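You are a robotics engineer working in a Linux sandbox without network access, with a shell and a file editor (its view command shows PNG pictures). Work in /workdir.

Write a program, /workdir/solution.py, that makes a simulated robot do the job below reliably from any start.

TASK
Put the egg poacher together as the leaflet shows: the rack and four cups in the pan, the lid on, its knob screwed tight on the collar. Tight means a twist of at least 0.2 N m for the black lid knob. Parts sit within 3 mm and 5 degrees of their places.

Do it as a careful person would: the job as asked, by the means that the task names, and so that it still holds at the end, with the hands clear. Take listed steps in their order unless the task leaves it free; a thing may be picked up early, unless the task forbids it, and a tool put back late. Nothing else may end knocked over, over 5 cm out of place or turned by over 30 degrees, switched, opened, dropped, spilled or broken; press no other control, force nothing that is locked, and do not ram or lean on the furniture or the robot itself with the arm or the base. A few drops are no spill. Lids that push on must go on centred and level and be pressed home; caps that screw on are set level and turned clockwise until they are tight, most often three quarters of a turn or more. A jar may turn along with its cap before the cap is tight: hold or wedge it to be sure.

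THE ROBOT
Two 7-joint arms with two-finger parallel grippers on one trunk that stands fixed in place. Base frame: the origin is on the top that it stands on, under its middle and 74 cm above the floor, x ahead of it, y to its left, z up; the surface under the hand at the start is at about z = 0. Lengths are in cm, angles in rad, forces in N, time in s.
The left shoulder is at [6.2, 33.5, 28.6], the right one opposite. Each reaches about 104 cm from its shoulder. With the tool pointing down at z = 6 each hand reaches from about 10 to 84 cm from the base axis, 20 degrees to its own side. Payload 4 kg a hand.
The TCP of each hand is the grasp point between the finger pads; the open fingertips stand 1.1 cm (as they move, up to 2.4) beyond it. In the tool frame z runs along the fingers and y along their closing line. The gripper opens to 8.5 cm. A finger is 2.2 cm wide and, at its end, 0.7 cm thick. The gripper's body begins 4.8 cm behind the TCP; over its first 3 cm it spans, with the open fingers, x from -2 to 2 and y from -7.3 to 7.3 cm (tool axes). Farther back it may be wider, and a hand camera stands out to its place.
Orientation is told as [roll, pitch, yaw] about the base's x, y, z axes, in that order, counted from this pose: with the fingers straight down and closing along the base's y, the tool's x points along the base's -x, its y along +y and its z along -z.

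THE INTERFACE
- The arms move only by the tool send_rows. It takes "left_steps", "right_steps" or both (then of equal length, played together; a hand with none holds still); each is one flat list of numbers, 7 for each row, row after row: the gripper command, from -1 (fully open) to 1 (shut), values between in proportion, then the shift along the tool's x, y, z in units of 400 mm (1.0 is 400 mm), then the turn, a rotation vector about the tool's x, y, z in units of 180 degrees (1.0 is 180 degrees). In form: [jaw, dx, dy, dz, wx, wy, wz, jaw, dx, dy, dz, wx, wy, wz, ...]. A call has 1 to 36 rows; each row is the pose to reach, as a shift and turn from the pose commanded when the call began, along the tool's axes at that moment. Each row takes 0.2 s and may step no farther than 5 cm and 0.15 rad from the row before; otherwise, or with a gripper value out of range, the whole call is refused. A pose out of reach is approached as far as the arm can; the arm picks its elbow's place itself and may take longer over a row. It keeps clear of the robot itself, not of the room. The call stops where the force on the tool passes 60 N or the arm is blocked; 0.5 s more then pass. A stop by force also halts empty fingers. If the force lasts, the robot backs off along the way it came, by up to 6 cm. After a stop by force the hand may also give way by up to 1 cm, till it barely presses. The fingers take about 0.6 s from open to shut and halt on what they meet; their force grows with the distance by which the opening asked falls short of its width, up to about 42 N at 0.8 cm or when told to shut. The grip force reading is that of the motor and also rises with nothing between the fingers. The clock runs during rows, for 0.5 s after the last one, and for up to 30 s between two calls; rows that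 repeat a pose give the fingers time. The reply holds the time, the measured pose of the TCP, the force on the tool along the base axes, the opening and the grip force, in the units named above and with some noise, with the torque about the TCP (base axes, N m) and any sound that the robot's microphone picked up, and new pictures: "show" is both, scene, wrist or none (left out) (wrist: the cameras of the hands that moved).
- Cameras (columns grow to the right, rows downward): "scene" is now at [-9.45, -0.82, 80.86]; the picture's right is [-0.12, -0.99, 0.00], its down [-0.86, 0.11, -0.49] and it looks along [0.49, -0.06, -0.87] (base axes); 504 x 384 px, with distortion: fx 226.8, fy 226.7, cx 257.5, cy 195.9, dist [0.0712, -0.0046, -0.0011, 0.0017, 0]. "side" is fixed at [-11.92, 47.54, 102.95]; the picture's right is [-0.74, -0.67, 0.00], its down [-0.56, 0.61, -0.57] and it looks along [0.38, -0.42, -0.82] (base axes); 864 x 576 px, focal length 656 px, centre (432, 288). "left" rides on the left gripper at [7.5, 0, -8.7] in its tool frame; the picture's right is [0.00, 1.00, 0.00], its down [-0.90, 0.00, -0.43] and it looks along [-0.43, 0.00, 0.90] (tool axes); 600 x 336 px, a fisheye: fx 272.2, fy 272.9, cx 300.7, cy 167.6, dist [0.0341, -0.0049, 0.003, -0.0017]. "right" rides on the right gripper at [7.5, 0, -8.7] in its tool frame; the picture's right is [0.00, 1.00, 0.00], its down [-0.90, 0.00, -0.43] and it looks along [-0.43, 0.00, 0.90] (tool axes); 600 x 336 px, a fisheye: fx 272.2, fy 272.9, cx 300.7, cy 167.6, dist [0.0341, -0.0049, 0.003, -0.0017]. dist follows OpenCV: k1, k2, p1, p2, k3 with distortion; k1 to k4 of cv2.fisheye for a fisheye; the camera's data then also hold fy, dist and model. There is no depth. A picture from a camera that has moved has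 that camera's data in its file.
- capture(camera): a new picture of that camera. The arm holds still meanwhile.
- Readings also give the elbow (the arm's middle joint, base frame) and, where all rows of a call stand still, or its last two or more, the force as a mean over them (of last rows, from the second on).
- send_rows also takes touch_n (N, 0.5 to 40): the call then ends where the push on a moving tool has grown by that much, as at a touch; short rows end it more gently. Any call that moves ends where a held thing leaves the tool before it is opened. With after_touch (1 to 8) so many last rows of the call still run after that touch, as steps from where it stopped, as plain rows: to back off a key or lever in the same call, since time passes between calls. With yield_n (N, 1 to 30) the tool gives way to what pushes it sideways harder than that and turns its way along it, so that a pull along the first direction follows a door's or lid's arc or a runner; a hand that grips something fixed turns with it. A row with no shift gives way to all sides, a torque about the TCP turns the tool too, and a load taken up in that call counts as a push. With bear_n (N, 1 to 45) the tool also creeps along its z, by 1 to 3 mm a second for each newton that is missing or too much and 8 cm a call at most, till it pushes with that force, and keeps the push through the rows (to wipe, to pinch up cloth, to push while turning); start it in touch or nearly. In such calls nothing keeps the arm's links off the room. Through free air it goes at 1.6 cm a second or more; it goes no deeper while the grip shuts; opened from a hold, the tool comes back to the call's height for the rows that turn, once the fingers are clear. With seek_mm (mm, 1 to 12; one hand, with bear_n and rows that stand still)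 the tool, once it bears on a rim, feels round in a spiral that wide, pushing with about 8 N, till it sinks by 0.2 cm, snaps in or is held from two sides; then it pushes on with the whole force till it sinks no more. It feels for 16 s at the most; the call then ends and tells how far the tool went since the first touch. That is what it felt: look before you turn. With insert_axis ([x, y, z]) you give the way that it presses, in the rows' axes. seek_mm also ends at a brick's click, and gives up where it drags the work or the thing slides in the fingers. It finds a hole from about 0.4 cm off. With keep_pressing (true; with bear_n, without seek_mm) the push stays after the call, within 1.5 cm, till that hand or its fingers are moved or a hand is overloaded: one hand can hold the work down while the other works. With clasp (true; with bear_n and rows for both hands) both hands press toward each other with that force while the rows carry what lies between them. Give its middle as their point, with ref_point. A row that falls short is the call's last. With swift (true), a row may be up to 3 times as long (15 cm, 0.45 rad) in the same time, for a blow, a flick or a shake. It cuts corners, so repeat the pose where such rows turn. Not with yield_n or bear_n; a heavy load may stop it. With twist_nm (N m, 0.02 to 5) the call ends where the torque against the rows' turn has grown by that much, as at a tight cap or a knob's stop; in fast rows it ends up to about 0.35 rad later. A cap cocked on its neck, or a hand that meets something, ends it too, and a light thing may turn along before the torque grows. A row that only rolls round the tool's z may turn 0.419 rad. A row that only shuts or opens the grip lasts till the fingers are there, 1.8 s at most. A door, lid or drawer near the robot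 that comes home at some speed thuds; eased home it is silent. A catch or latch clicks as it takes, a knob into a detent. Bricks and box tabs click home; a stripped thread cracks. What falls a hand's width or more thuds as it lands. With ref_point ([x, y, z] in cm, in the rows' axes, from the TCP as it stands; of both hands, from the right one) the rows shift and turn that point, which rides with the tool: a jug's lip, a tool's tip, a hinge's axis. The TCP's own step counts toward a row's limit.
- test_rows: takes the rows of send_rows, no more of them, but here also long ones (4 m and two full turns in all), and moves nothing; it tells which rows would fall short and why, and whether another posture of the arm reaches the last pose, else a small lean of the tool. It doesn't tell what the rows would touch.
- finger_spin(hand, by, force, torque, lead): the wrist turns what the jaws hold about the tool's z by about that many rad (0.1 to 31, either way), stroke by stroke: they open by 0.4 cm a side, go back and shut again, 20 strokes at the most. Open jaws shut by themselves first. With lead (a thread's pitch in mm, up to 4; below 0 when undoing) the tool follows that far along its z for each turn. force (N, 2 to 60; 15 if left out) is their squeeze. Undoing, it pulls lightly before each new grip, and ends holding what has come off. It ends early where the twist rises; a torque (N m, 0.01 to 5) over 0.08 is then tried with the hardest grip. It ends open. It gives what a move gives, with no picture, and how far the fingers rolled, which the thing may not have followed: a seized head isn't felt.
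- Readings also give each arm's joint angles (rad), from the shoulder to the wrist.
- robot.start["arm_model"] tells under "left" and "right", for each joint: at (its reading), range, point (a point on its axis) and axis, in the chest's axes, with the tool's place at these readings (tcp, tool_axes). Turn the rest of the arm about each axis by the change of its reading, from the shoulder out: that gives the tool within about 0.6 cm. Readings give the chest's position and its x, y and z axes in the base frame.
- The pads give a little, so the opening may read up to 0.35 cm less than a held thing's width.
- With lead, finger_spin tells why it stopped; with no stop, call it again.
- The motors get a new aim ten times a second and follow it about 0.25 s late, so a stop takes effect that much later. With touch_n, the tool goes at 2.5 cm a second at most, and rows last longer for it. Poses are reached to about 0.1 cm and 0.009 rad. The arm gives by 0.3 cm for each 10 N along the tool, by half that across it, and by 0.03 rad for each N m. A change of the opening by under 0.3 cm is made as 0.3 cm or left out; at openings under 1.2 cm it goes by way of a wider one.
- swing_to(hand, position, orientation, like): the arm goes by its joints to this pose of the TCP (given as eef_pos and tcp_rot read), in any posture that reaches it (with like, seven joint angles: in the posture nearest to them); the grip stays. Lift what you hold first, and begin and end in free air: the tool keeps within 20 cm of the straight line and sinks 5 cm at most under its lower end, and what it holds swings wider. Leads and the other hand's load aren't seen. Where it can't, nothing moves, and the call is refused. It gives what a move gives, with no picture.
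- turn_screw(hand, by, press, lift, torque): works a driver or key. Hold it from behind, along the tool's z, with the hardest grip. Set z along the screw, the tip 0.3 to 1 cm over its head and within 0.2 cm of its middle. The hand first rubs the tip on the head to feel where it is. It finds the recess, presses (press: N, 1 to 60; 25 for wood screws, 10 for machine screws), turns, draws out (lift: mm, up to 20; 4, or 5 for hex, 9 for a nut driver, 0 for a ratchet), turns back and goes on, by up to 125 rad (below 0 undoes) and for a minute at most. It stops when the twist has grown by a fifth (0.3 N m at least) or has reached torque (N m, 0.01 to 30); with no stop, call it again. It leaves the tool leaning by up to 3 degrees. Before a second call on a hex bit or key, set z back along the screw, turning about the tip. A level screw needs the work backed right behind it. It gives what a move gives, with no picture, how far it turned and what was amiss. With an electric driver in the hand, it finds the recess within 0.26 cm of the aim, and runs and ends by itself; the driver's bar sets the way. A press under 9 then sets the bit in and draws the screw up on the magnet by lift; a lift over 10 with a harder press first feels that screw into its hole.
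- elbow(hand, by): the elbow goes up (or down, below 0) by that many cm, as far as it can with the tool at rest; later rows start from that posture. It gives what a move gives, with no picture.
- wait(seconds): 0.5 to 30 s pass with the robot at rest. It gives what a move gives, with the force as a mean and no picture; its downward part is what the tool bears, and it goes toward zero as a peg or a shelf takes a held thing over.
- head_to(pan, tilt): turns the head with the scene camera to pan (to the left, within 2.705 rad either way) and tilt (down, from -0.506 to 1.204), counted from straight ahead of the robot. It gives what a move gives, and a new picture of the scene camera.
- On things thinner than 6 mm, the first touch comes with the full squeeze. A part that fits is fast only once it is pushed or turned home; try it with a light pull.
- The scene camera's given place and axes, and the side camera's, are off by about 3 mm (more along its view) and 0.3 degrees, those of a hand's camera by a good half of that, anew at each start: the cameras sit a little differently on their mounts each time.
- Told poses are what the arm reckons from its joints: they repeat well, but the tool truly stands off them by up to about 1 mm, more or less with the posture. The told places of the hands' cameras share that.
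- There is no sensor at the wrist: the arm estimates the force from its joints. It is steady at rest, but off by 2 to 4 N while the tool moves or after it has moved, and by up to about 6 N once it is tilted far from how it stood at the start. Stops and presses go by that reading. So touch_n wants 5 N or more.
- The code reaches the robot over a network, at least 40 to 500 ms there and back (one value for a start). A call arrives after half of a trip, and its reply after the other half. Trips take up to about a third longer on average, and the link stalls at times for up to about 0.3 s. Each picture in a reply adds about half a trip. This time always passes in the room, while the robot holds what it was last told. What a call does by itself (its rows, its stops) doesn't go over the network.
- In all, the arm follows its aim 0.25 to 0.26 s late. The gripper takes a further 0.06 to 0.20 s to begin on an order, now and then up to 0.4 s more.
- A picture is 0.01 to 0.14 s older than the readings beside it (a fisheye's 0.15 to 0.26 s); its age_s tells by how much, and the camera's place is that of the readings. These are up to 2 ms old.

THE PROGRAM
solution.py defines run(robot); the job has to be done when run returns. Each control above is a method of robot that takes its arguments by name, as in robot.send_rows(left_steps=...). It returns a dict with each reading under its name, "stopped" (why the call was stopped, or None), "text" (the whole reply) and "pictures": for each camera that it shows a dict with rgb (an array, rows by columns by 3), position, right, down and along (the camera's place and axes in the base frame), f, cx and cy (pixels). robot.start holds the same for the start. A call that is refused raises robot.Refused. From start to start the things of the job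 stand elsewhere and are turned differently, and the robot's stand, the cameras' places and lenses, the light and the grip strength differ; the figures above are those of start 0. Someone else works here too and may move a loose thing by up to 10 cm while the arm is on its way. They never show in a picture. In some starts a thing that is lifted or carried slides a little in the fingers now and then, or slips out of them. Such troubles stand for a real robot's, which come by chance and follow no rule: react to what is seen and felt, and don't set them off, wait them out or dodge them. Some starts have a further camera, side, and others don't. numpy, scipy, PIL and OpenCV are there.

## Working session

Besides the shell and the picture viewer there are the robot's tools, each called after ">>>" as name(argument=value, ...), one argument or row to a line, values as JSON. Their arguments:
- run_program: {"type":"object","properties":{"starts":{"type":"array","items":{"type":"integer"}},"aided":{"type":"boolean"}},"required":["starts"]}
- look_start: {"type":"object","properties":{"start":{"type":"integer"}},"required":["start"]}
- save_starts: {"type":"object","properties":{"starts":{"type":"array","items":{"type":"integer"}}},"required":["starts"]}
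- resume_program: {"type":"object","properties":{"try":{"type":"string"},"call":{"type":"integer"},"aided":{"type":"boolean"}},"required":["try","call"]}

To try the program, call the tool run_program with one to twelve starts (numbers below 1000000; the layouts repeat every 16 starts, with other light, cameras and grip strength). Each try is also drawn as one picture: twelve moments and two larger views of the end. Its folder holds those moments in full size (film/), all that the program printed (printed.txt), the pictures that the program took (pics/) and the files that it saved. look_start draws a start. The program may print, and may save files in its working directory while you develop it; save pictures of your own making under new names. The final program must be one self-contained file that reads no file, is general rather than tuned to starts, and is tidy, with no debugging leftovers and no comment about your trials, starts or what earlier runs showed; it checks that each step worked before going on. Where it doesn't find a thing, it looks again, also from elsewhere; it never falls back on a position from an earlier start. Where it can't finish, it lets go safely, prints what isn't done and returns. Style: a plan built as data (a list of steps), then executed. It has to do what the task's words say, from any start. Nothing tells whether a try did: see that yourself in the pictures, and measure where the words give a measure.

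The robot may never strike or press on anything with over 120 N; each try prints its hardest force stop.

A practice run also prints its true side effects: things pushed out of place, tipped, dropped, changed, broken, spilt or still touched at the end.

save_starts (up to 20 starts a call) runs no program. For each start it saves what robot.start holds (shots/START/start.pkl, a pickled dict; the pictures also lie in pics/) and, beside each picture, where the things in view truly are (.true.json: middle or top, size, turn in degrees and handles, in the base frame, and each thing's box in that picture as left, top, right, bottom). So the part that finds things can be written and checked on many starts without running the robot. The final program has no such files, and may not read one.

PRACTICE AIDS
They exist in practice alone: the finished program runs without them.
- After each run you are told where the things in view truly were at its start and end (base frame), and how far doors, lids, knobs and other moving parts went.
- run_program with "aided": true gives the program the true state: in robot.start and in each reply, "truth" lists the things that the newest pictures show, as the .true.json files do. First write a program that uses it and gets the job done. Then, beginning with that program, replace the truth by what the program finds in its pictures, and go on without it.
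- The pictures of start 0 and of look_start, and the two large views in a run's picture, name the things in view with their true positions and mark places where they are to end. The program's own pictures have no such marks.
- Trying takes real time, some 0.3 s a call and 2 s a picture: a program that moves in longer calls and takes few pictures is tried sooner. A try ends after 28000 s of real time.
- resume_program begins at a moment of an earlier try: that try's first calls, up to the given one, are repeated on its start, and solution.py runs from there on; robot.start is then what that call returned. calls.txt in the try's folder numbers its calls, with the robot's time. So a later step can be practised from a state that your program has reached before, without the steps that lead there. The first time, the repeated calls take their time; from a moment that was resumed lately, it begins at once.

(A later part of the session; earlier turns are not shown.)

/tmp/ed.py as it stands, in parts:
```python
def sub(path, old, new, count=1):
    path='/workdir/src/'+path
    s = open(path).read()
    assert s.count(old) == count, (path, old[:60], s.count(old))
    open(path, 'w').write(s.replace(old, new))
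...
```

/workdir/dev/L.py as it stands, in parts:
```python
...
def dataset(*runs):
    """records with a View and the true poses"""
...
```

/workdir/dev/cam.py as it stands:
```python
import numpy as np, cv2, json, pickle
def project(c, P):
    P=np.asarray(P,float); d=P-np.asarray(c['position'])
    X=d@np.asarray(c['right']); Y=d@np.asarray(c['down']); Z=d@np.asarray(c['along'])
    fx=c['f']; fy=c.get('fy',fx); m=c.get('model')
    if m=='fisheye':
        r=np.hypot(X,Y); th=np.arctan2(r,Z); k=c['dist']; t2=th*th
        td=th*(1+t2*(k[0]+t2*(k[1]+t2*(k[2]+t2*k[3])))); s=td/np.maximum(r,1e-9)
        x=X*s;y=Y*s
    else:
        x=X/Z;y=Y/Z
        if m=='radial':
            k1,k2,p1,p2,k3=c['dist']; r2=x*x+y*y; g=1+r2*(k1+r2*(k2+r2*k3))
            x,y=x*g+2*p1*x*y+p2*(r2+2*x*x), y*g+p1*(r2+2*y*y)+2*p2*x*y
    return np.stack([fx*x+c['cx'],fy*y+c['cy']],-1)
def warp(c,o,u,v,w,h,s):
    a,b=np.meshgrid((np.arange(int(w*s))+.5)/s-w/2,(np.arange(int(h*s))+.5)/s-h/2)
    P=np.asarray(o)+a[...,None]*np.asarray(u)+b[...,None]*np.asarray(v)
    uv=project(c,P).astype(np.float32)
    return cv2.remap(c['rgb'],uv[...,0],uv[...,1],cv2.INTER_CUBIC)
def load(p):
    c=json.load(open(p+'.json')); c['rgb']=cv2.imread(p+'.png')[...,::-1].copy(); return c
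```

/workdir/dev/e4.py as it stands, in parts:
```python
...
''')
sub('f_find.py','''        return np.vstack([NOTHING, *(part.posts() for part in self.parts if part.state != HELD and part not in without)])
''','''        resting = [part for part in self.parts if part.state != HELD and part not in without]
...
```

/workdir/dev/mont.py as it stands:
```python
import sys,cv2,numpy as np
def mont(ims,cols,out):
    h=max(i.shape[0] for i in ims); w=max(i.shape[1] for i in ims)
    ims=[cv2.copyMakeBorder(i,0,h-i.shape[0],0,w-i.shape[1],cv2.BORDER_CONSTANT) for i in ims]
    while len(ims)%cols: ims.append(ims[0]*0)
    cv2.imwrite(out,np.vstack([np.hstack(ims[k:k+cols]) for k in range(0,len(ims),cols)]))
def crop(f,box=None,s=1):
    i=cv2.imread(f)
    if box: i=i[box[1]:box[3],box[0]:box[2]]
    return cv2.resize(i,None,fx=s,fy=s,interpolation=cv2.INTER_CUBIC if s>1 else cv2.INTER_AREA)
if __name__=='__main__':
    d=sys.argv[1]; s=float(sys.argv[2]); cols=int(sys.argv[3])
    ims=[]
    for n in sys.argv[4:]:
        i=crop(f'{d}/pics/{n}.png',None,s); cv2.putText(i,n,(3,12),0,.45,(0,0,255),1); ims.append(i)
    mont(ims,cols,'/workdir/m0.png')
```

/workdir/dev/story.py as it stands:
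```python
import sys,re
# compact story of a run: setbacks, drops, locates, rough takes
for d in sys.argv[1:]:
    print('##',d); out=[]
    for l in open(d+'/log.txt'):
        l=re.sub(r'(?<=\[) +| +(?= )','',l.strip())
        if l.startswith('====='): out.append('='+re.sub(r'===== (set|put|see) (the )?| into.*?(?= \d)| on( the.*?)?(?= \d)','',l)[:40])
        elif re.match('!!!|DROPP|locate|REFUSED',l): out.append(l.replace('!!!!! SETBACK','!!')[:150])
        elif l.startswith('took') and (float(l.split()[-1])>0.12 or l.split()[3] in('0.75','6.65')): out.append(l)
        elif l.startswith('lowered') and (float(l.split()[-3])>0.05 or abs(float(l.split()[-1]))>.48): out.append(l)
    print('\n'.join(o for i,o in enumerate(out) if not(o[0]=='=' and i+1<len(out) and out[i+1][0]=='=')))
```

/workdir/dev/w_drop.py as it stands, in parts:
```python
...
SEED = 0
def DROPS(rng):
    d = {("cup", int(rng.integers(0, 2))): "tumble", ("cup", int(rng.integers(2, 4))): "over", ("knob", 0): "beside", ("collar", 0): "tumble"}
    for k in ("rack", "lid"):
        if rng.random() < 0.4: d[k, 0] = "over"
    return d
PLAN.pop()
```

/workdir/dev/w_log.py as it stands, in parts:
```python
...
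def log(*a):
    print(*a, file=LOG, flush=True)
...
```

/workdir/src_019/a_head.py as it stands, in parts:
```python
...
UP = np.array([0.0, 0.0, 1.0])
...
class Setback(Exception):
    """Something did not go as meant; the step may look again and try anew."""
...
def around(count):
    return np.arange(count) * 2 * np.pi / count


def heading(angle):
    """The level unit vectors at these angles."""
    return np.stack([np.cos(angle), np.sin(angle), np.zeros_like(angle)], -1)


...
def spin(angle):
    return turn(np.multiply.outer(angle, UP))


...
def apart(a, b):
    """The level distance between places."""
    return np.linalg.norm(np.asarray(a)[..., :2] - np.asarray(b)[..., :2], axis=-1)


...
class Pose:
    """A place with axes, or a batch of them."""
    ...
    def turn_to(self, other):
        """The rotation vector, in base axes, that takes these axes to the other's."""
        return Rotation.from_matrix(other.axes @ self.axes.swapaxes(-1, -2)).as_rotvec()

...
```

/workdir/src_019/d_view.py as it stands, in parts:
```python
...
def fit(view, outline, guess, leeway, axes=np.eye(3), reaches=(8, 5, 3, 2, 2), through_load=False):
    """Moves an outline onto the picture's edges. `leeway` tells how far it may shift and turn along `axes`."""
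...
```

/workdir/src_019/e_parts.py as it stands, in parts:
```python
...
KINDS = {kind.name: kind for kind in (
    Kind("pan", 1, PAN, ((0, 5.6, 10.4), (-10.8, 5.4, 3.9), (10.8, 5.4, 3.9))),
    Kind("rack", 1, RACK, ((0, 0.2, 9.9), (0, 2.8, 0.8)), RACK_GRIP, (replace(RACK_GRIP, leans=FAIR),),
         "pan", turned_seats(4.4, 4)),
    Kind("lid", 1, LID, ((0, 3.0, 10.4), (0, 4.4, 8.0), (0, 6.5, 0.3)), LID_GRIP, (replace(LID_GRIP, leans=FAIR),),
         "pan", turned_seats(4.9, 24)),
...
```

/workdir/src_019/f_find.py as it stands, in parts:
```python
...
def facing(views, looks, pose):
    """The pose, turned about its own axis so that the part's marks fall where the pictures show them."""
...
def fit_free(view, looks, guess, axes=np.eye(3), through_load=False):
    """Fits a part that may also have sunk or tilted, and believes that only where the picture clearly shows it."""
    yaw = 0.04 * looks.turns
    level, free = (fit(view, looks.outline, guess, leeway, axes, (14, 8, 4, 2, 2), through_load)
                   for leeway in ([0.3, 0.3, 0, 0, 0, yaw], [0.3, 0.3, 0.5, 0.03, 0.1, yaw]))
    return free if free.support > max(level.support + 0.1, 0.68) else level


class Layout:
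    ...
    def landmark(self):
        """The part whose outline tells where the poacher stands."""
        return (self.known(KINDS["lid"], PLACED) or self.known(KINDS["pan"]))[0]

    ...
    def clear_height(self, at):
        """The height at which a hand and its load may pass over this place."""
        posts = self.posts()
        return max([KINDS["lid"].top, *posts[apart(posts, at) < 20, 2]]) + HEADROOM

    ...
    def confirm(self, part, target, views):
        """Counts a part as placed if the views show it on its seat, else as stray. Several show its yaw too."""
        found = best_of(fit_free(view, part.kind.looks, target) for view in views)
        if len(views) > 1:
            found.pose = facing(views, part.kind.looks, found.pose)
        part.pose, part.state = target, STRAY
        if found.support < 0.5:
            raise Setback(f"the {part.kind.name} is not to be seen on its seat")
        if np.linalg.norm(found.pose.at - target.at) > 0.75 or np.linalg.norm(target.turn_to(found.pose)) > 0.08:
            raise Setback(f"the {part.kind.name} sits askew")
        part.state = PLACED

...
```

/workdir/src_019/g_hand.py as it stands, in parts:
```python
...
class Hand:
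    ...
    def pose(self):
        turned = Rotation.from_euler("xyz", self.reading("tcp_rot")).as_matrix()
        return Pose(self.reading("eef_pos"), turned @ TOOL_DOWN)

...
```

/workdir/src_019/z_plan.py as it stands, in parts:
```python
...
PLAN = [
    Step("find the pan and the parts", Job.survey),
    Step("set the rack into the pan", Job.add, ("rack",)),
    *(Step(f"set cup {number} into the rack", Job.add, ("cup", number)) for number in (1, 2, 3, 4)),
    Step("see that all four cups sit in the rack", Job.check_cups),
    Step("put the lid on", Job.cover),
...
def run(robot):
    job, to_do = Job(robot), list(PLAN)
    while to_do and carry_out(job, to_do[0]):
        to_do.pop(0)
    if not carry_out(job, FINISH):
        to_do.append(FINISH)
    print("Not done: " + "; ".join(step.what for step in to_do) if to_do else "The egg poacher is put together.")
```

```bash
cd /workdir/dev; cat > t50.py <<'E'
# how far confirm's fits lie from the seats
from L import *
import re
from multiprocessing import Pool
def one(run):
    out=[]; D={r['n']:r for r in dataset(run)}; n=0; ns=sorted(D)
    for l in open(f'/workdir/runs/{run}/log.txt'):
        m=re.match(r'(\d+) ',l)
        if m: n=int(m.group(1))
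        m=re.match(r' +confirm (\w+) \[(.*?)\] NOT',l)
        if m:
            r=D[[k for k in ns if k>n][0]]; v=r['view']; v.held=None; K=KINDS[m.group(1)]; at=np.array(m.group(2).split(),float)
            p=Pose(at)
            if K.name=='rack': p=facing([v],K.looks,p)
            lv,fr=(fit(v,K.looks.outline,p,lw,np.eye(3),(14,8,4,2,2)) for lw in ([.3,.3,0,0,0,.04*K.looks.turns],[.3,.3,.5,.03,.1,.04*K.looks.turns]))
            f=fit_free(v,K.looks,p)
            out.append((run[-3:],K.name,np.linalg.norm(v.eye.at-at),lv.support,fr.support,f.support,np.linalg.norm(f.pose.at-at),f.pose.tilt,fr.pose.at[2]-at[2],fr.pose.tilt))
    return out
runs=[p.split('/')[-1] for p in sorted(glob.glob('/workdir/runs/019_*'))]
O=sum(Pool(2).map(one,runs),[])
for k in KINDS:
    A=np.array([o[2:] for o in O if o[1]==k])
    if len(A): print(k,len(A),'min support',np.sort(A[:,3])[:5],'max off',np.sort(A[:,4])[-5:],'max tilt',np.sort(A[:,5])[-4:])
for o in O:
    if o[5]<.72 or o[6]>.45 or o[7]>.04: print(o[:2],np.array(o[2:]))
E
python3 t50.py
```

```text
rack 12 min support [0.78 0.84 0.84 0.87 0.87] max off [0.04 0.06 0.07 0.07 0.11] max tilt [0. 0. 0. 0.]
lid 12 min support [0.75 0.76 0.79 0.8  0.8 ] max off [0.07 0.07 0.07 0.08 0.09] max tilt [0. 0. 0. 0.]
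cup 105 min support [0.7  0.72 0.72 0.74 0.75] max off [0.22 0.24 0.28 0.58 0.8 ] max tilt [0.   0.   0.05 0.06]
collar 12 min support [0.81 0.83 0.86 0.89 0.89] max off [0.07 0.07 0.09 0.1  0.11] max tilt [0. 0. 0. 0.]
knob 12 min support [0.94 0.96 0.98 0.98 0.98] max off [0.08 0.08 0.11 0.13 0.14] max tilt [0. 0. 0. 0.]
('108', 'cup') [36.94  0.68  0.93  0.93  0.58  0.05 -0.56  0.05]
('108', 'cup') [35.03  0.65  1.    1.    0.8   0.06 -0.79  0.06]
('108', 'cup') [38.51  0.7   0.7   0.7   0.09  0.   -0.03  0.01]
```

```bash
cd /workdir/dev; cat > e5.py <<'E'
from ed import *
sub('f_find.py','''        if np.linalg.norm(found.pose.at - target.at) > 0.75 or np.linalg.norm(target.turn_to(found.pose)) > 0.08:
            raise Setback(f"the {part.kind.name} sits askew")
''','''        aside, above = apart(found.pose.at, target.at), found.pose.at[2] - target.at[2]
        if aside > 0.6 or above > 0.75 or np.linalg.norm(target.turn_to(found.pose)) > 0.08:
            raise Setback(f"the {part.kind.name} sits askew")
''')
E
python3 e5.py; python3 - <<'E'
s=open('/workdir/dev/w_drop.py').read()
s=s.replace('''        else:
            reach =''','''        elif how == "near":
            at = self.layout.landmark().pose.at * [1, 1, 0] + rng.uniform(12.5, 16) * heading(rng.uniform(0, 7))
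            goals = Pose(np.tile(at + self.layout.clear_height(at) * UP, (24, 1)), spin(around(24))) @ hand.load.grasp; down = 0
        else:
            reach =''')
i=s.index('def DROPS')
s=s[:i]+'''def DROPS(rng):
    d = {("knob", 0): ["beside", "near", "over"][int(rng.integers(0, 3))], ("collar", 0): ["near", "over"][int(rng.integers(0, 2))]}
    if rng.random() < 0.4: d["lid", 0] = "over"
    elif rng.random() < 0.6: d["cup", int(rng.integers(1, 4))] = ["near", "over"][int(rng.integers(0, 2))]
    return d
PLAN.pop()
'''
open('/workdir/dev/w_drop.py','w').write(s)
E
cd ..; ./build.sh dev/w_log.py dev/w_cmp.py dev/w_drop.py
```

```text
1972 solution.py
```

>>> run_program(
  starts=[112,113,114,115,116,117,118,119,123,125,126,127],
  aided=true,
)

```text
start 112: the program ran to its end; ended at 996 s after 421 calls; force stops 0; side effects: none; picture: runs/020_start112/film.png
truly, at the start (base frame, cm): poacher pan middle [38.8, -15.4, 2.8], turned 89.0 degrees; poacher rack middle [46.3, 29.9, 1.4], turned 144.0 degrees; poaching cup middle [39.5, 6.2, 2.3], turned 22.0 degrees; poaching cup middle [11.2, 9.3, 2.3], turned 80.0 degrees; poaching cup middle [18.5, 24.5, 2.3], turned 46.0 degrees; poaching cup middle [11.2, -17.4, 2.3], turned 110.0 degrees; glass poacher lid middle [52.2, -46.9, 3.3], turned -74.0 degrees; steel lid collar middle [16.5, -30.0, 0.5], turned -70.0 degrees; black lid knob middle [29.8, -38.3, 1.4], turned 166.0 degrees; egg poacher leaflet middle [65.6, -10.1, 13.3], turned -88.0 degrees
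truly, at the end (base frame, cm): poacher pan middle [38.8, -15.4, 2.8], turned 89.0 degrees; poacher rack middle [38.8, -15.4, 5.8], turned 89.0 degrees; poaching cup middle [42.5, -19.3, 4.4], turned -46.0 degrees; poaching cup middle [35.1, -19.0, 4.4], turned -136.0 degrees; poaching cup middle [42.7, -11.8, 4.4], turned 43.0 degrees; poaching cup middle [35.1, -11.6, 4.4], turned 135.0 degrees; glass poacher lid middle [38.8, -15.2, 8.2], turned 15.0 degrees; steel lid collar middle [38.7, -15.2, 9.8], turned -125.0 degrees; black lid knob middle [38.8, -15.2, 12.0], turned -3.0 degrees
set cup 2 into the rack: the cup slipped out of the fingers
put the collar on the lid's stud: the collar slipped out of the fingers
put the knob on the stud: the knob slipped out of the fingers
The egg poacher is put together.
real s 1546 sim 990.9

start 113: the program ran to its end; ended at 898 s after 454 calls; force stops 0; side effects: none; picture: runs/020_start113/film.png
truly, at the start (base frame, cm): poacher pan middle [35.4, -20.6, 2.8], turned -90.0 degrees; poacher rack middle [42.6, 6.8, 1.4], turned -81.0 degrees; poaching cup middle [8.4, -12.0, 2.3], turned 35.0 degrees; poaching cup middle [24.5, 9.8, 2.3], turned -99.0 degrees; poaching cup middle [14.7, 22.8, 2.3], turned 0.0 degrees; poaching cup middle [18.9, -10.6, 2.3], turned -93.0 degrees; glass poacher lid middle [43.7, -51.3, 3.3], turned -86.0 degrees; steel lid collar middle [28.5, -38.9, 0.5], turned 169.0 degrees; black lid knob middle [13.8, -28.5, 1.4], turned -114.0 degrees; egg poacher leaflet middle [66.8, -20.6, 13.3], turned -90.0 degrees
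truly, at the end (base frame, cm): poacher pan middle [35.4, -20.6, 2.8], turned -90.0 degrees; poacher rack middle [35.4, -20.6, 5.8], turned 180.0 degrees; poaching cup middle [39.3, -16.9, 4.4], turned 44.0 degrees; poaching cup middle [39.3, -24.4, 4.4], turned -45.0 degrees; poaching cup middle [31.6, -16.9, 4.4], turned 135.0 degrees; poaching cup middle [31.7, -24.5, 4.4], turned -136.0 degrees; glass poacher lid middle [35.4, -20.6, 8.2], turned 44.0 degrees; steel lid collar middle [35.4, -20.6, 9.8], turned -138.0 degrees; black lid knob middle [35.4, -20.6, 12.0], turned 162.0 degrees
set cup 1 into the rack: the cup is not where it was
put the lid on: the lid slipped out of the fingers
put the collar on the lid's stud: the collar slipped out of the fingers
put the knob on the stud: the knob slipped out of the fingers
The egg poacher is put together.
real s 1393 sim 893.4

start 114: the program ran to its end; ended at 959 s after 458 calls; force stops 0; side effects: none; picture: runs/020_start114/film.png
truly, at the start (base frame, cm): poacher pan middle [39.9, -9.7, 2.8], turned -178.0 degrees; poacher rack middle [44.4, 13.9, 1.4], turned -90.0 degrees; poaching cup middle [15.8, -2.0, 2.3], turned 6.0 degrees; poaching cup middle [7.6, 15.8, 2.3], turned 51.0 degrees; poaching cup middle [27.2, 31.2, 2.3], turned -17.0 degrees; poaching cup middle [26.7, -31.1, 2.3], turned -6.0 degrees; glass poacher lid middle [44.6, -42.6, 3.3], turned -92.0 degrees; steel lid collar middle [16.8, -38.7, 0.5], turned 94.0 degrees; black lid knob middle [16.3, -27.8, 1.4], turned -69.0 degrees; egg poacher leaflet middle [66.8, -10.6, 13.3], turned -90.0 degrees
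truly, at the end (base frame, cm): poacher pan middle [39.9, -9.7, 2.8], turned -178.0 degrees; poacher rack middle [40.0, -9.7, 5.8], turned -178.0 degrees; poaching cup middle [36.2, -6.0, 4.4], turned 137.0 degrees; poaching cup middle [43.5, -5.8, 4.4], turned 48.0 degrees; poaching cup middle [36.3, -13.6, 4.4], turned -133.0 degrees; poaching cup middle [43.9, -13.4, 4.4], turned -44.0 degrees; glass poacher lid middle [39.9, -9.6, 8.2], turned 16.0 degrees; steel lid collar middle [39.9, -9.6, 9.8], turned 161.0 degrees; black lid knob middle [39.9, -9.6, 12.0], turned 51.0 degrees
set the rack into the pan: the rack has been moved
set cup 2 into the rack: the cup slipped out of the fingers
put the collar on the lid's stud: the collar slipped out of the fingers
put the knob on the stud: the knob slipped out of the fingers
The egg poacher is put together.
real s 1609 sim 955.9

start 115: the program ran to its end; ended at 2301 s after 993 calls; force stops 0; side effects: none; picture: runs/020_start115/film.png
truly, at the start (base frame, cm): poacher pan middle [38.0, -16.7, 2.8], turned -178.0 degrees; poacher rack middle [43.6, 10.9, 1.4], turned -79.0 degrees; poaching cup middle [24.3, 2.3, 2.3], turned 2.0 degrees; poaching cup middle [14.7, 15.7, 2.3], turned -105.0 degrees; poaching cup middle [16.5, 27.7, 2.3], turned -65.0 degrees; poaching cup middle [14.5, -19.2, 2.3], turned -77.0 degrees; glass poacher lid middle [43.0, -43.4, 3.3], turned -95.0 degrees; steel lid collar middle [32.2, -60.0, 0.5], turned -128.0 degrees; black lid knob middle [19.1, -52.1, 1.4], turned -104.0 degrees; egg poacher leaflet middle [66.8, -15.6, 13.3], turned -90.0 degrees
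truly, at the end (base frame, cm): poacher pan middle [38.1, -16.7, 2.8], turned -178.0 degrees; poacher rack middle [38.1, -16.7, 5.8], turned -88.0 degrees; poaching cup middle [42.0, -20.3, 4.4], turned -43.0 degrees; poaching cup middle [34.4, -20.7, 4.4], turned -133.0 degrees; poaching cup middle [34.2, -13.0, 4.4], turned 137.0 degrees; poaching cup middle [41.7, -12.9, 4.4], turned 47.0 degrees; glass poacher lid middle [37.8, -16.8, 8.2], turned 55.0 degrees; steel lid collar middle [34.2, 16.4, 2.0], turned -44.0 degrees; black lid knob middle [19.1, -52.1, 1.4], turned -104.0 degrees
set cup 4 into the rack: the cup slipped out of the fingers
set cup 4 into the rack: the cup slipped out of the fingers
set cup 4 into the rack: the cup has been moved
put the lid on: the lid slipped out of the fingers
put the lid on: the cup sits askew
put the lid on: the cup slipped out of the fingers
put the collar on the lid's stud: the collar slipped out of the fingers
put the collar on the lid's stud: the fingers did not close on the collar
put the collar on the lid's stud: the fingers did not close on the collar
put the collar on the lid's stud: the fingers met something on their way to the collar
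put the collar on the lid's stud: the fingers met something on their way to the collar
put the collar on the lid's stud: no arm can get there
put the collar on the lid's stud: the fingers met something on their way to the collar
put the collar on the lid's stud: the fingers did not close on the collar
put the collar on the lid's stud: the fingers did not close on the collar
put the collar on the lid's stud: the fingers did not close on the collar
put the collar on the lid's stud: the fingers did not close on the collar
put the collar on the lid's stud: the fingers met something on their way to the collar
Not done: put the collar on the lid's stud; put the knob on the stud
real s 3166 sim 2277.9

start 116: the program ran to its end; ended at 1166 s after 473 calls; force stops 0; side effects: none; picture: runs/020_start116/film.png
truly, at the start (base frame, cm): poacher pan middle [35.4, 9.4, 2.8], turned -90.0 degrees; poacher rack middle [43.4, 36.9, 1.4], turned -70.0 degrees; poaching cup middle [15.6, 22.4, 2.3], turned -7.0 degrees; poaching cup middle [21.5, 38.2, 2.3], turned 54.0 degrees; poaching cup middle [15.9, 57.4, 2.3], turned -65.0 degrees; poaching cup middle [17.4, -1.5, 2.3], turned -31.0 degrees; glass poacher lid middle [47.9, -30.6, 3.3], turned -151.0 degrees; steel lid collar middle [16.6, -14.0, 0.5], turned 17.0 degrees; black lid knob middle [29.4, -25.0, 1.4], turned 51.0 degrees; egg poacher leaflet middle [66.8, 9.4, 13.3], turned -90.0 degrees
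truly, at the end (base frame, cm): poacher pan middle [35.4, 9.3, 2.8], turned -92.0 degrees; poacher rack middle [35.5, 9.3, 5.8], turned -92.0 degrees; poaching cup middle [31.5, 5.6, 4.4], turned -137.0 degrees; poaching cup middle [31.8, 13.2, 4.4], turned 133.0 degrees; poaching cup middle [39.2, 5.4, 4.4], turned -46.0 degrees; poaching cup middle [39.3, 13.0, 4.4], turned 43.0 degrees; glass poacher lid middle [35.5, 9.3, 8.2], turned -100.0 degrees; steel lid collar middle [35.5, 9.4, 9.8], turned 137.0 degrees; black lid knob middle [35.5, 9.3, 12.0], turned 11.0 degrees
set cup 4 into the rack: the cup slipped out of the fingers
set cup 4 into the rack: the cup slipped out of the fingers
put the lid on: the lid slipped out of the fingers
put the collar on the lid's stud: the collar slipped out of the fingers
put the knob on the stud: the knob slipped out of the fingers
The egg poacher is put together.
real s 1872 sim 1159.0

start 117: the program ran to its end; ended at 1078 s after 477 calls; force stops 0; side effects: none; picture: runs/020_start117/film.png
truly, at the start (base frame, cm): poacher pan middle [38.9, 9.6, 2.8], turned -89.0 degrees; poacher rack middle [44.9, 46.1, 1.4], turned 177.0 degrees; poaching cup middle [8.5, 15.0, 2.3], turned 108.0 degrees; poaching cup middle [17.8, 35.8, 2.3], turned 118.0 degrees; poaching cup middle [26.4, 60.7, 2.3], turned 42.0 degrees; poaching cup middle [16.5, -2.2, 2.3], turned 145.0 degrees; glass poacher lid middle [38.0, -18.7, 3.3], turned -88.0 degrees; steel lid collar middle [21.7, -19.2, 0.5], turned -119.0 degrees; black lid knob middle [35.4, -34.4, 1.4], turned -108.0 degrees; egg poacher leaflet middle [66.6, 6.1, 13.3], turned -91.0 degrees
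truly, at the end (base frame, cm): poacher pan middle [38.9, 9.6, 2.8], turned -89.0 degrees; poacher rack middle [39.0, 9.6, 5.8], turned -179.0 degrees; poaching cup middle [35.2, 13.1, 4.4], turned 138.0 degrees; poaching cup middle [42.8, 5.9, 4.4], turned -45.0 degrees; poaching cup middle [42.8, 13.4, 4.4], turned 45.0 degrees; poaching cup middle [35.2, 5.9, 4.4], turned -134.0 degrees; glass poacher lid middle [39.1, 9.6, 8.2], turned -133.0 degrees; steel lid collar middle [39.0, 9.6, 9.8], turned -108.0 degrees; black lid knob middle [39.1, 9.6, 12.0], turned -111.0 degrees
put the lid on: the lid slipped out of the fingers
put the collar on the lid's stud: the collar slipped out of the fingers
put the knob on the stud: the knob slipped out of the fingers
The egg poacher is put together.
real s 1724 sim 1069.6

start 118: the program ran to its end; ended at 1573 s after 678 calls; force stops 0; side effects: none; picture: runs/020_start118/film.png
truly, at the start (base frame, cm): poacher pan middle [35.4, 4.4, 2.8], turned -90.0 degrees; poacher rack middle [43.4, 31.9, 1.4], turned -70.0 degrees; poaching cup middle [22.6, 24.5, 2.3], turned -9.0 degrees; poaching cup middle [16.1, 8.9, 2.3], turned 20.0 degrees; poaching cup middle [20.0, 38.0, 2.3], turned -162.0 degrees; poaching cup middle [9.7, -19.0, 2.3], turned -117.0 degrees; glass poacher lid middle [36.3, -37.3, 3.3], turned 167.0 degrees; steel lid collar middle [25.0, -15.7, 0.5], turned -9.0 degrees; black lid knob middle [10.9, 0.6, 1.4], turned 2.0 degrees; egg poacher leaflet middle [66.8, 4.4, 13.3], turned -90.0 degrees
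truly, at the end (base frame, cm): poacher pan middle [35.4, 4.4, 2.8], turned -90.0 degrees; poacher rack middle [35.4, 4.4, 5.8], turned -90.0 degrees; poaching cup middle [39.2, 8.3, 4.4], turned 45.0 degrees; poaching cup middle [39.3, 0.7, 4.4], turned -44.0 degrees; poaching cup middle [31.7, 8.2, 4.4], turned 135.0 degrees; poaching cup middle [31.6, 0.5, 4.4], turned -135.0 degrees; glass poacher lid middle [35.4, 4.5, 8.2], turned 167.0 degrees; steel lid collar middle [35.4, 4.6, 9.8], turned -3.0 degrees; black lid knob middle [35.4, 4.5, 12.0], turned 176.0 degrees
set cup 3 into the rack: the cup has been moved
set cup 3 into the rack: the cup slipped out of the fingers
put the collar on the lid's stud: the collar slipped out of the fingers
put the knob on the stud: the knob slipped out of the fingers
put the knob on the stud: no hand can bring the knob to its seat
The egg poacher is put together.
real s 2271 sim 1569.5

start 119: the program ran to its end; ended at 832 s after 424 calls; force stops 0; side effects: none; picture: runs/020_start119/film.png
truly, at the start (base frame, cm): poacher pan middle [30.4, -0.6, 2.8], turned -90.0 degrees; poacher rack middle [39.2, 30.5, 1.4], turned -78.0 degrees; poaching cup middle [11.7, -6.5, 2.3], turned -156.0 degrees; poaching cup middle [21.0, 19.8, 2.3], turned 29.0 degrees; poaching cup middle [19.6, 36.4, 2.3], turned -3.0 degrees; poaching cup middle [12.9, -20.1, 2.3], turned 133.0 degrees; glass poacher lid middle [37.8, -30.7, 3.3], turned -91.0 degrees; steel lid collar middle [19.0, -37.6, 0.5], turned -96.0 degrees; black lid knob middle [23.2, -19.0, 1.4], turned -20.0 degrees; egg poacher leaflet middle [61.8, -0.6, 13.3], turned -90.0 degrees
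truly, at the end (base frame, cm): poacher pan middle [30.4, -0.6, 2.8], turned -90.0 degrees; poacher rack middle [30.4, -0.6, 5.8], turned -90.0 degrees; poaching cup middle [26.6, -4.4, 4.4], turned -135.0 degrees; poaching cup middle [34.2, -4.3, 4.4], turned -45.0 degrees; poaching cup middle [34.2, 3.2, 4.4], turned 45.0 degrees; poaching cup middle [26.6, 3.2, 4.4], turned 135.0 degrees; glass poacher lid middle [30.4, -0.6, 8.2], turned -92.0 degrees; steel lid collar middle [30.4, -0.7, 9.8], turned 44.0 degrees; black lid knob middle [30.4, -0.6, 12.0], turned -120.0 degrees
set the rack into the pan: the rack slipped out of the fingers
put the collar on the lid's stud: the collar slipped out of the fingers
put the knob on the stud: the knob slipped out of the fingers
The egg poacher is put together.
real s 1309 sim 827.6

start 123: the program ran to its end; ended at 2310 s after 911 calls; force stops 0; side effects: none; picture: runs/020_start123/film.png
truly, at the start (base frame, cm): poacher pan middle [30.4, -15.6, 2.8], turned -90.0 degrees; poacher rack middle [38.7, 14.4, 1.4], turned -77.0 degrees; poaching cup middle [5.8, -14.1, 2.3], turned -101.0 degrees; poaching cup middle [18.4, 9.2, 2.3], turned -16.0 degrees; poaching cup middle [2.8, 12.6, 2.3], turned -171.0 degrees; poaching cup middle [17.7, -39.0, 2.3], turned 159.0 degrees; glass poacher lid middle [38.1, -46.4, 3.3], turned -103.0 degrees; steel lid collar middle [16.0, -48.9, 0.5], turned 17.0 degrees; black lid knob middle [24.3, -62.4, 1.4], turned -179.0 degrees; egg poacher leaflet middle [61.8, -15.6, 13.3], turned -90.0 degrees
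truly, at the end (base frame, cm): poacher pan middle [30.0, -15.7, 2.8], turned -92.0 degrees; poacher rack middle [29.9, -15.7, 5.8], turned 178.0 degrees; poaching cup middle [25.9, -19.4, 4.4], turned -137.0 degrees; poaching cup middle [33.5, -19.6, 4.4], turned -47.0 degrees; poaching cup middle [26.2, -11.8, 4.4], turned 133.0 degrees; poaching cup middle [33.7, -12.0, 4.4], turned 43.0 degrees; glass poacher lid middle [29.8, -15.8, 8.2], turned 16.0 degrees; steel lid collar middle [29.7, -15.8, 9.8], turned 1.0 degrees; black lid knob middle [29.8, -15.8, 12.0], turned 164.0 degrees
put the lid on: the lid slipped out of the fingers
put the lid on: the fingers met something on their way to the lid
put the collar on the lid's stud: the collar slipped out of the fingers
put the knob on the stud: the knob slipped out of the fingers
put the knob on the stud: the fingers met something on their way to the knob
put the knob on the stud: the fingers met something on their way to the knob
put the knob on the stud: the fingers did not close on the knob
put the knob on the stud: the fingers met something on their way to the knob
put the knob on the stud: the fingers did not close on the knob
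The egg poacher is put together.
real s 3244 sim 2304.2

start 125: the program ran to its end; ended at 1351 s after 609 calls; force stops 0; side effects: none; picture: runs/020_start125/film.png
truly, at the start (base frame, cm): poacher pan middle [38.2, -1.0, 2.8], turned -175.0 degrees; poacher rack middle [43.4, 26.9, 1.4], turned -70.0 degrees; poaching cup middle [16.9, 8.5, 2.3], turned 13.0 degrees; poaching cup middle [23.7, 31.3, 2.3], turned 41.0 degrees; poaching cup middle [38.7, 49.6, 2.3], turned 16.0 degrees; poaching cup middle [23.0, -25.6, 2.3], turned -98.0 degrees; glass poacher lid middle [42.8, -26.5, 3.3], turned -80.0 degrees; steel lid collar middle [25.0, -34.8, 0.5], turned -105.0 degrees; black lid knob middle [17.7, -35.5, 1.4], turned 36.0 degrees; egg poacher leaflet middle [66.8, -0.6, 13.3], turned -90.0 degrees
truly, at the end (base frame, cm): poacher pan middle [38.2, -1.0, 2.8], turned -175.0 degrees; poacher rack middle [38.2, -1.0, 5.8], turned -175.0 degrees; poaching cup middle [41.7, 3.0, 4.4], turned 49.0 degrees; poaching cup middle [34.2, 2.5, 4.4], turned 139.0 degrees; poaching cup middle [42.4, -4.3, 4.4], turned -40.0 degrees; poaching cup middle [34.8, -5.2, 4.4], turned -130.0 degrees; glass poacher lid middle [38.3, -1.0, 8.2], turned -6.0 degrees; steel lid collar middle [38.2, -1.1, 9.8], turned -150.0 degrees; black lid knob middle [38.3, -1.0, 12.0], turned 153.0 degrees
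set the rack into the pan: the rack slipped out of the fingers
set the rack into the pan: the rack slipped out of the fingers
set cup 1 into the rack: the cup slipped out of the fingers
put the lid on: the lid slipped out of the fingers
put the collar on the lid's stud: the collar slipped out of the fingers
put the collar on the lid's stud: the fingers did not close on the collar
put the collar on the lid's stud: the collar slipped out of the fingers
put the knob on the stud: the knob slipped out of the fingers
The egg poacher is put together.
real s 2115 sim 1347.0

start 126: the program ran to its end; ended at 672 s after 360 calls; force stops 0; side effects: none; picture: runs/020_start126/film.png
truly, at the start (base frame, cm): poacher pan middle [39.0, -21.5, 2.8], turned 178.0 degrees; poacher rack middle [39.4, 3.9, 1.4], turned -94.0 degrees; poaching cup middle [12.2, -15.9, 2.3], turned -34.0 degrees; poaching cup middle [13.7, 4.7, 2.3], turned 57.0 degrees; poaching cup middle [15.1, 20.4, 2.3], turned -138.0 degrees; poaching cup middle [18.4, -40.0, 2.3], turned -18.0 degrees; glass poacher lid middle [39.3, -47.8, 3.3], turned -91.0 degrees; steel lid collar middle [16.7, -64.5, 0.5], turned -24.0 degrees; black lid knob middle [32.7, -64.5, 1.4], turned -137.0 degrees; egg poacher leaflet middle [65.7, -18.9, 13.3], turned -87.0 degrees
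truly, at the end (base frame, cm): poacher pan middle [38.9, -21.3, 2.8], turned 179.0 degrees; poacher rack middle [39.0, -21.3, 5.8], turned -91.0 degrees; poaching cup middle [35.3, -17.5, 4.4], turned 134.0 degrees; poaching cup middle [42.7, -25.2, 4.4], turned -46.0 degrees; poaching cup middle [35.0, -24.9, 4.4], turned -137.0 degrees; poaching cup middle [42.9, -17.7, 4.4], turned 43.0 degrees; glass poacher lid middle [39.0, -21.5, 8.2], turned -4.0 degrees; steel lid collar middle [39.0, -21.5, 9.8], turned 70.0 degrees; black lid knob middle [39.0, -21.5, 12.0], turned -74.0 degrees
set cup 1 into the rack: the cup has been moved
set cup 2 into the rack: the cup slipped out of the fingers
put the collar on the lid's stud: the collar slipped out of the fingers
put the knob on the stud: the knob slipped out of the fingers
The egg poacher is put together.
real s 1083 sim 666.2

start 127: the program ran to its end; ended at 2500 s after 955 calls; force stops 0; side effects: none; picture: runs/020_start127/film.png
truly, at the start (base frame, cm): poacher pan middle [36.3, -10.0, 2.8], turned -2.0 degrees; poacher rack middle [55.9, 23.2, 1.4], turned 93.0 degrees; poaching cup middle [34.9, 7.5, 2.3], turned -8.0 degrees; poaching cup middle [17.2, 8.0, 2.3], turned 6.0 degrees; poaching cup middle [11.3, 21.8, 2.3], turned -48.0 degrees; poaching cup middle [13.5, -21.8, 2.3], turned 67.0 degrees; glass poacher lid middle [44.7, -40.9, 3.3], turned -90.0 degrees; steel lid collar middle [29.0, -48.0, 0.5], turned -41.0 degrees; black lid knob middle [29.0, -41.3, 1.4], turned -164.0 degrees; egg poacher leaflet middle [66.8, -10.6, 13.3], turned -90.0 degrees
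truly, at the end (base frame, cm): poacher pan middle [36.3, -10.1, 2.8], turned -2.0 degrees; poacher rack middle [36.3, -10.0, 5.8], turned 88.0 degrees; poaching cup middle [39.9, -14.0, 4.4], turned -47.0 degrees; poaching cup middle [40.3, -6.3, 4.4], turned 44.0 degrees; poaching cup middle [32.5, -13.7, 4.4], turned -137.0 degrees; poaching cup middle [32.8, -6.1, 4.4], turned 134.0 degrees; glass poacher lid middle [36.4, -10.2, 8.2], turned 15.0 degrees; steel lid collar middle [47.7, -11.0, 2.0], turned 73.0 degrees; black lid knob middle [29.0, -41.3, 1.4], turned -164.0 degrees
set cup 3 into the rack: the fingers did not close on the cup
put the lid on: the lid slipped out of the fingers
put the lid on: the cup sits askew
put the collar on the lid's stud: the collar slipped out of the fingers
put the collar on the lid's stud: no arm can get there
put the collar on the lid's stud: no arm can get there
put the collar on the lid's stud: no arm can get there
put the collar on the lid's stud: no arm can get there
put the collar on the lid's stud: the fingers did not close on the collar
put the collar on the lid's stud: the right hand fell short of its goal. 
put the collar on the lid's stud: the fingers did not close on the collar
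put the collar on the lid's stud: no arm can get there
put the collar on the lid's stud: no arm can get there
put the collar on the lid's stud: no arm can get there
put the collar on the lid's stud: the fingers met something on their way to the collar
Not done: put the collar on the lid's stud; put the knob on the stud
real s 3424 sim 2472.6
```

```bash
cd /workdir; cd runs; for s in 115 127; do python3 ../dev/story.py 020_start$s | awk '/^=collar/{f=1} f' | cut -c1-150 | head -32; echo; done
```

```text
=collar 1010.7
DROPPING collar over [40.93 -9.31 15.38]
!! the collar slipped out of the fingers
locate collar near [40.92 -9.32 0. ] support 0.70 mid [47.96 -17.08 11.02] tilt/yaw [47. 47.] true ([34.2, 16.4, 2.0], 90, -44.0)
locate collar near [38.27 -16.79 4.9 ] support 0.72 mid [46.17 -19.3 11.76] tilt/yaw [44. 121.] true ([34.2, 16.4, 2.0], 90, -44.0)
!! the fingers did not close on the collar
locate collar near [45.86 -19.3 11.44] support 0.46 mid [38.03 -16.59 8.83] tilt/yaw [17. 64.] true ([34.2, 16.4, 2.0], 90, -44.0)
locate collar near [38.16 -16.7 4.9 ] support 0.52 mid [36.38 -16.8 9.21] tilt/yaw [16. -69.] true ([34.2, 16.4, 2.0], 90, -44.0)
!! the fingers did not close on the collar
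locate collar near [36.25 -16.82 8.78] support 0.45 mid [40.46 -16.81 7.85] tilt/yaw [0. 153.] true ([34.2, 16.4, 2.0], 90, -44.0)
!! the fingers met something on their way to the collar
locate collar near [40.46 -16.81 7.4 ] support 0.55 mid [38.4 -16.68 8.89] tilt/yaw [25. -39.] true ([34.2, 16.4, 2.0], 90, -44.0)
!! the fingers met something on their way to the collar
locate collar near [38.59 -16.65 8.48] support 0.44 mid [37.46 -15.12 9.41] tilt/yaw [13. 77.] true ([34.2, 16.4, 2.0], 90, -44.0)
locate collar near [65.5 -36.5 0. ] support 0.00 mid [63.13 -34.26 2.12] tilt/yaw [79. -153.] true ([34.2, 16.4, 2.0], 90, -44.0)
!! no arm can get there
locate collar near [38.59 -16.65 8.48] support 0.51 mid [38.25 -16.74 8.93] tilt/yaw [2. -124.] true ([34.2, 16.4, 2.0], 90, -44.0)
!! the fingers met something on their way to the collar
locate collar near [38.25 -16.72 8.48] support 0.62 mid [38.39 -16.63 9.7 ] tilt/yaw [59. -94.] true ([34.2, 16.4, 2.0], 90, -44.0)
!! the fingers did not close on the collar
locate collar near [38.1 -16.37 9.47] support 0.52 mid [38.3 -17.09 9.57] tilt/yaw [9. -78.] true ([34.2, 16.4, 2.0], 90, -44.0)
!! the fingers did not close on the collar
locate collar near [38.37 -17.09 9.13] support 0.50 mid [38.13 -16.47 9.56] tilt/yaw [1. -112.] true ([34.2, 16.4, 2.0], 90, -44.0)
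!! the fingers did not close on the collar
locate collar near [38.14 -16.46 9.11] support 0.48 mid [38.06 -17.06 9.51] tilt/yaw [3. 169.] true ([34.2, 16.4, 2.0], 90, -44.0)
!! the fingers did not close on the collar
locate collar near [38.04 -17.04 9.06] support 0.46 mid [37.79 -16.75 8.82] tilt/yaw [8. 8.] true ([34.2, 16.4, 2.0], 90, -44.0)
!! the fingers met something on their way to the collar
====== let go and take the hands away 229

=collar 799.0
DROPPING collar over [41.68 -9.22 15.34]
!! the collar slipped out of the fingers
locate collar near [41.68 -9.28 0. ] support 0.44 mid [36.52 -9.08 9.57] tilt/yaw [55. -9.] true ([47.7, -11.0, 2.0], 90, 73.0)
locate collar near [36.31 -10. 4.9 ] support 0.42 mid [35.89 -8.85 8.78] tilt/yaw [3. -152.] true ([47.7, -11.0, 2.0], 90, 73.0)
locate collar near [65. 11. 0.] support 0.71 mid [57.24 7.76 2.12] tilt/yaw [81. 108.] true ([47.7, -11.0, 2.0], 90, 73.0)
!! no arm can get there
locate collar near [56.8 7.76 2.04] support 0.33 mid [59.53 10.1 2.07] tilt/yaw [96. -176.] true ([47.7, -11.0, 2.0], 90, 73.0)
locate collar near [36.33 -9.95 4.9 ] support 0.43 mid [36.47 -10.03 8.79] tilt/yaw [4. 97.] true ([47.7, -11.0, 2.0], 90, 73.0)
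locate collar near [65. 11. 0.] support 0.60 mid [57.15 7.69 2.12] tilt/yaw [79. 77.] true ([47.7, -11.0, 2.0], 90, 73.0)
!! no arm can get there
locate collar near [56.71 7.7 2.03] support 0.65 mid [57.02 -0.28 2.11] tilt/yaw [72. -63.] true ([47.7, -11.0, 2.0], 90, 73.0)
locate collar near [36.51 -10.12 4.9 ] support 0.43 mid [35.94 -8.89 8.76] tilt/yaw [2. 127.] true ([47.7, -11.0, 2.0], 90, 73.0)
locate collar near [31.5 4.5 0. ] support 0.51 mid [30.2 -3.75 4.66] tilt/yaw [28. 31.] true ([47.7, -11.0, 2.0], 90, 73.0)
!! no arm can get there
locate collar near [56.59 -0.28 1.97] support 0.54 mid [46.27 -8.77 5.69] tilt/yaw [72. 82.] true ([47.7, -11.0, 2.0], 90, 73.0)
locate collar near [36.3 -10.02 4.9 ] support 0.50 mid [36.47 -10.09 8.88] tilt/yaw [4. -100.] true ([47.7, -11.0, 2.0], 90, 73.0)
locate collar near [65. 11. 0.] support 0.62 mid [57.16 6.9 2.12] tilt/yaw [79. 76.] true ([47.7, -11.0, 2.0], 90, 73.0)
!! no arm can get there
locate collar near [56.72 6.92 2.03] support 0.62 mid [56.05 6.46 2.01] tilt/yaw [108. 75.] true ([47.7, -11.0, 2.0], 90, 73.0)
locate collar near [36.54 -10.09 4.9 ] support 0.70 mid [44.67 -12.67 12.5 ] tilt/yaw [43. 38.] true ([47.7, -11.0, 2.0], 90, 73.0)
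!! the fingers did not close on the collar
locate collar near [44.36 -12.67 12.17] support 0.44 mid [36.98 -10.46 9.39] tilt/yaw [0. -103.] true ([47.7, -11.0, 2.0], 90, 73.0)
locate collar near [19. 0.5 0. ] support 0.52 mid [29.92 -4.11 4.87] tilt/yaw [33. 156.] true ([47.7, -11.0, 2.0], 90, 73.0)
locate collar near [4. -19.5 0. ] support 0.38 mid [-7.43 -23.89 1.93] tilt/yaw [115. 160.] true None
locate collar near [36.6 -9.95 4.9 ] support 0.49 mid [36.85 -10.8 9.74] tilt/yaw [1. 177.] true ([47.7, -11.0, 2.0], 90, 73.0)
!! the right hand fell short of its goal.
locate collar near [29.69 -4.03 4.49] support 0.50 mid [35.91 -9.91 9.35] tilt/yaw [41. 55.] true ([47.7, -11.0, 2.0], 90, 73.0)
locate collar near [-3.5 38. -0. ] support 0.65 mid [-7.75 47.51 1.91] tilt/yaw [52. 171.] true ([47.7, -11.0, 2.0], 90, 73.0)
locate collar near [36.49 -10.21 4.9 ] support 0.42 mid [36.53 -9.6 9.58] tilt/yaw [10. 27.] true ([47.7, -11.0, 2.0], 90, 73.0)
!! the fingers did not close on the collar
locate collar near [-7.39 47.51 1.64] support 0.51 mid [0.37 56.3 2. ] tilt/yaw [59. -74.] true ([47.7, -11.0, 2.0], 90, 73.0)
```

```bash
cd /workdir && ls && ls src dev runs | head -150 && wc -l src/*.py && cat build.sh
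```

```text
build.sh
dev
m0.png
m1.png
pics
runs
shots
solution.py
src
src_015
src_018
src_019
start0
dev:
L.py
after.txt
before.txt
cam.py
cmp.py
conf.pkl
e1.py
e2.py
e3.py
e4.py
e5.py
e6.py
ed.py
ev.sh
exp0.py
face.pkl
fake.py
kin0.py
lib0.py
loc16.pkl
loc17.pkl
mkconf.py
mkface.py
mkloc.py
mont.py
o0
o1
prof.py
slips.py
story.py
t.py
t1.py
t10.py
t11.py
t12.py
t13.py
t14.py
t15.py
t16.py
t17.py
t18.py
t19.py
t2.py
t20.py
t21.py
t22.py
t23.py
t24.py
t25.py
t26.py
t27.py
t28.py
t29.py
t3.py
t30.py
t31.py
t32.py
t33.py
t34.py
t35.py
t36.py
t37.py
t38.py
t39.py
t4.py
t40.py
t41.py
t42.py
t43.py
t44.py
t45.py
t46.py
t47.py
t48.py
t49.py
t5.py
t50.py
t6.py
t7.py
t8.py
t9.py
tq.sh
tune.py
unused.py
v0.py
w_cmp.py
w_drop.py
w_log.py
w_truth.py

runs:
002_start8
003_start4
004_start8
005_start24
005_start40
005_start8
006_start24
007_start24
008_start24
009_start24
010_start24
011_start0
011_start6
014_start1
014_start12
014_start2
014_start3
014_start4
014_start5
015_start56
015_start57
015_start58
015_start59
015_start61
015_start62
015_start63
015_start64
015_start66
015_start69
015_start70
015_start71
016_start16
016_start17
016_start18
016_start19
016_start20
016_start21
016_start22
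016_start23
016_start25
016_start26
016_start27
016_start28
017_start72
017_start73
017_start74
017_start75
017_start76
017_start77
017_start78
017_start79
017_start80
017_start81
017_start82
017_start83
018_start84
018_start85
018_start86
  118 src/a_head.py
  123 src/b_arm.py
  149 src/c_room.py
  235 src/d_view.py
  195 src/e_parts.py
  304 src/f_find.py
  126 src/g_hand.py
  170 src/h_crew.py
  347 src/i_job.py
   42 src/z_plan.py
 1809 total
#!/bin/sh
# usage: build.sh [extra files appended]
cd /workdir; cat src/[a-z]_*.py "$@" > solution.py; python3 -c "import ast;ast.parse(open('solution.py').read())"; wc -l solution.py
```

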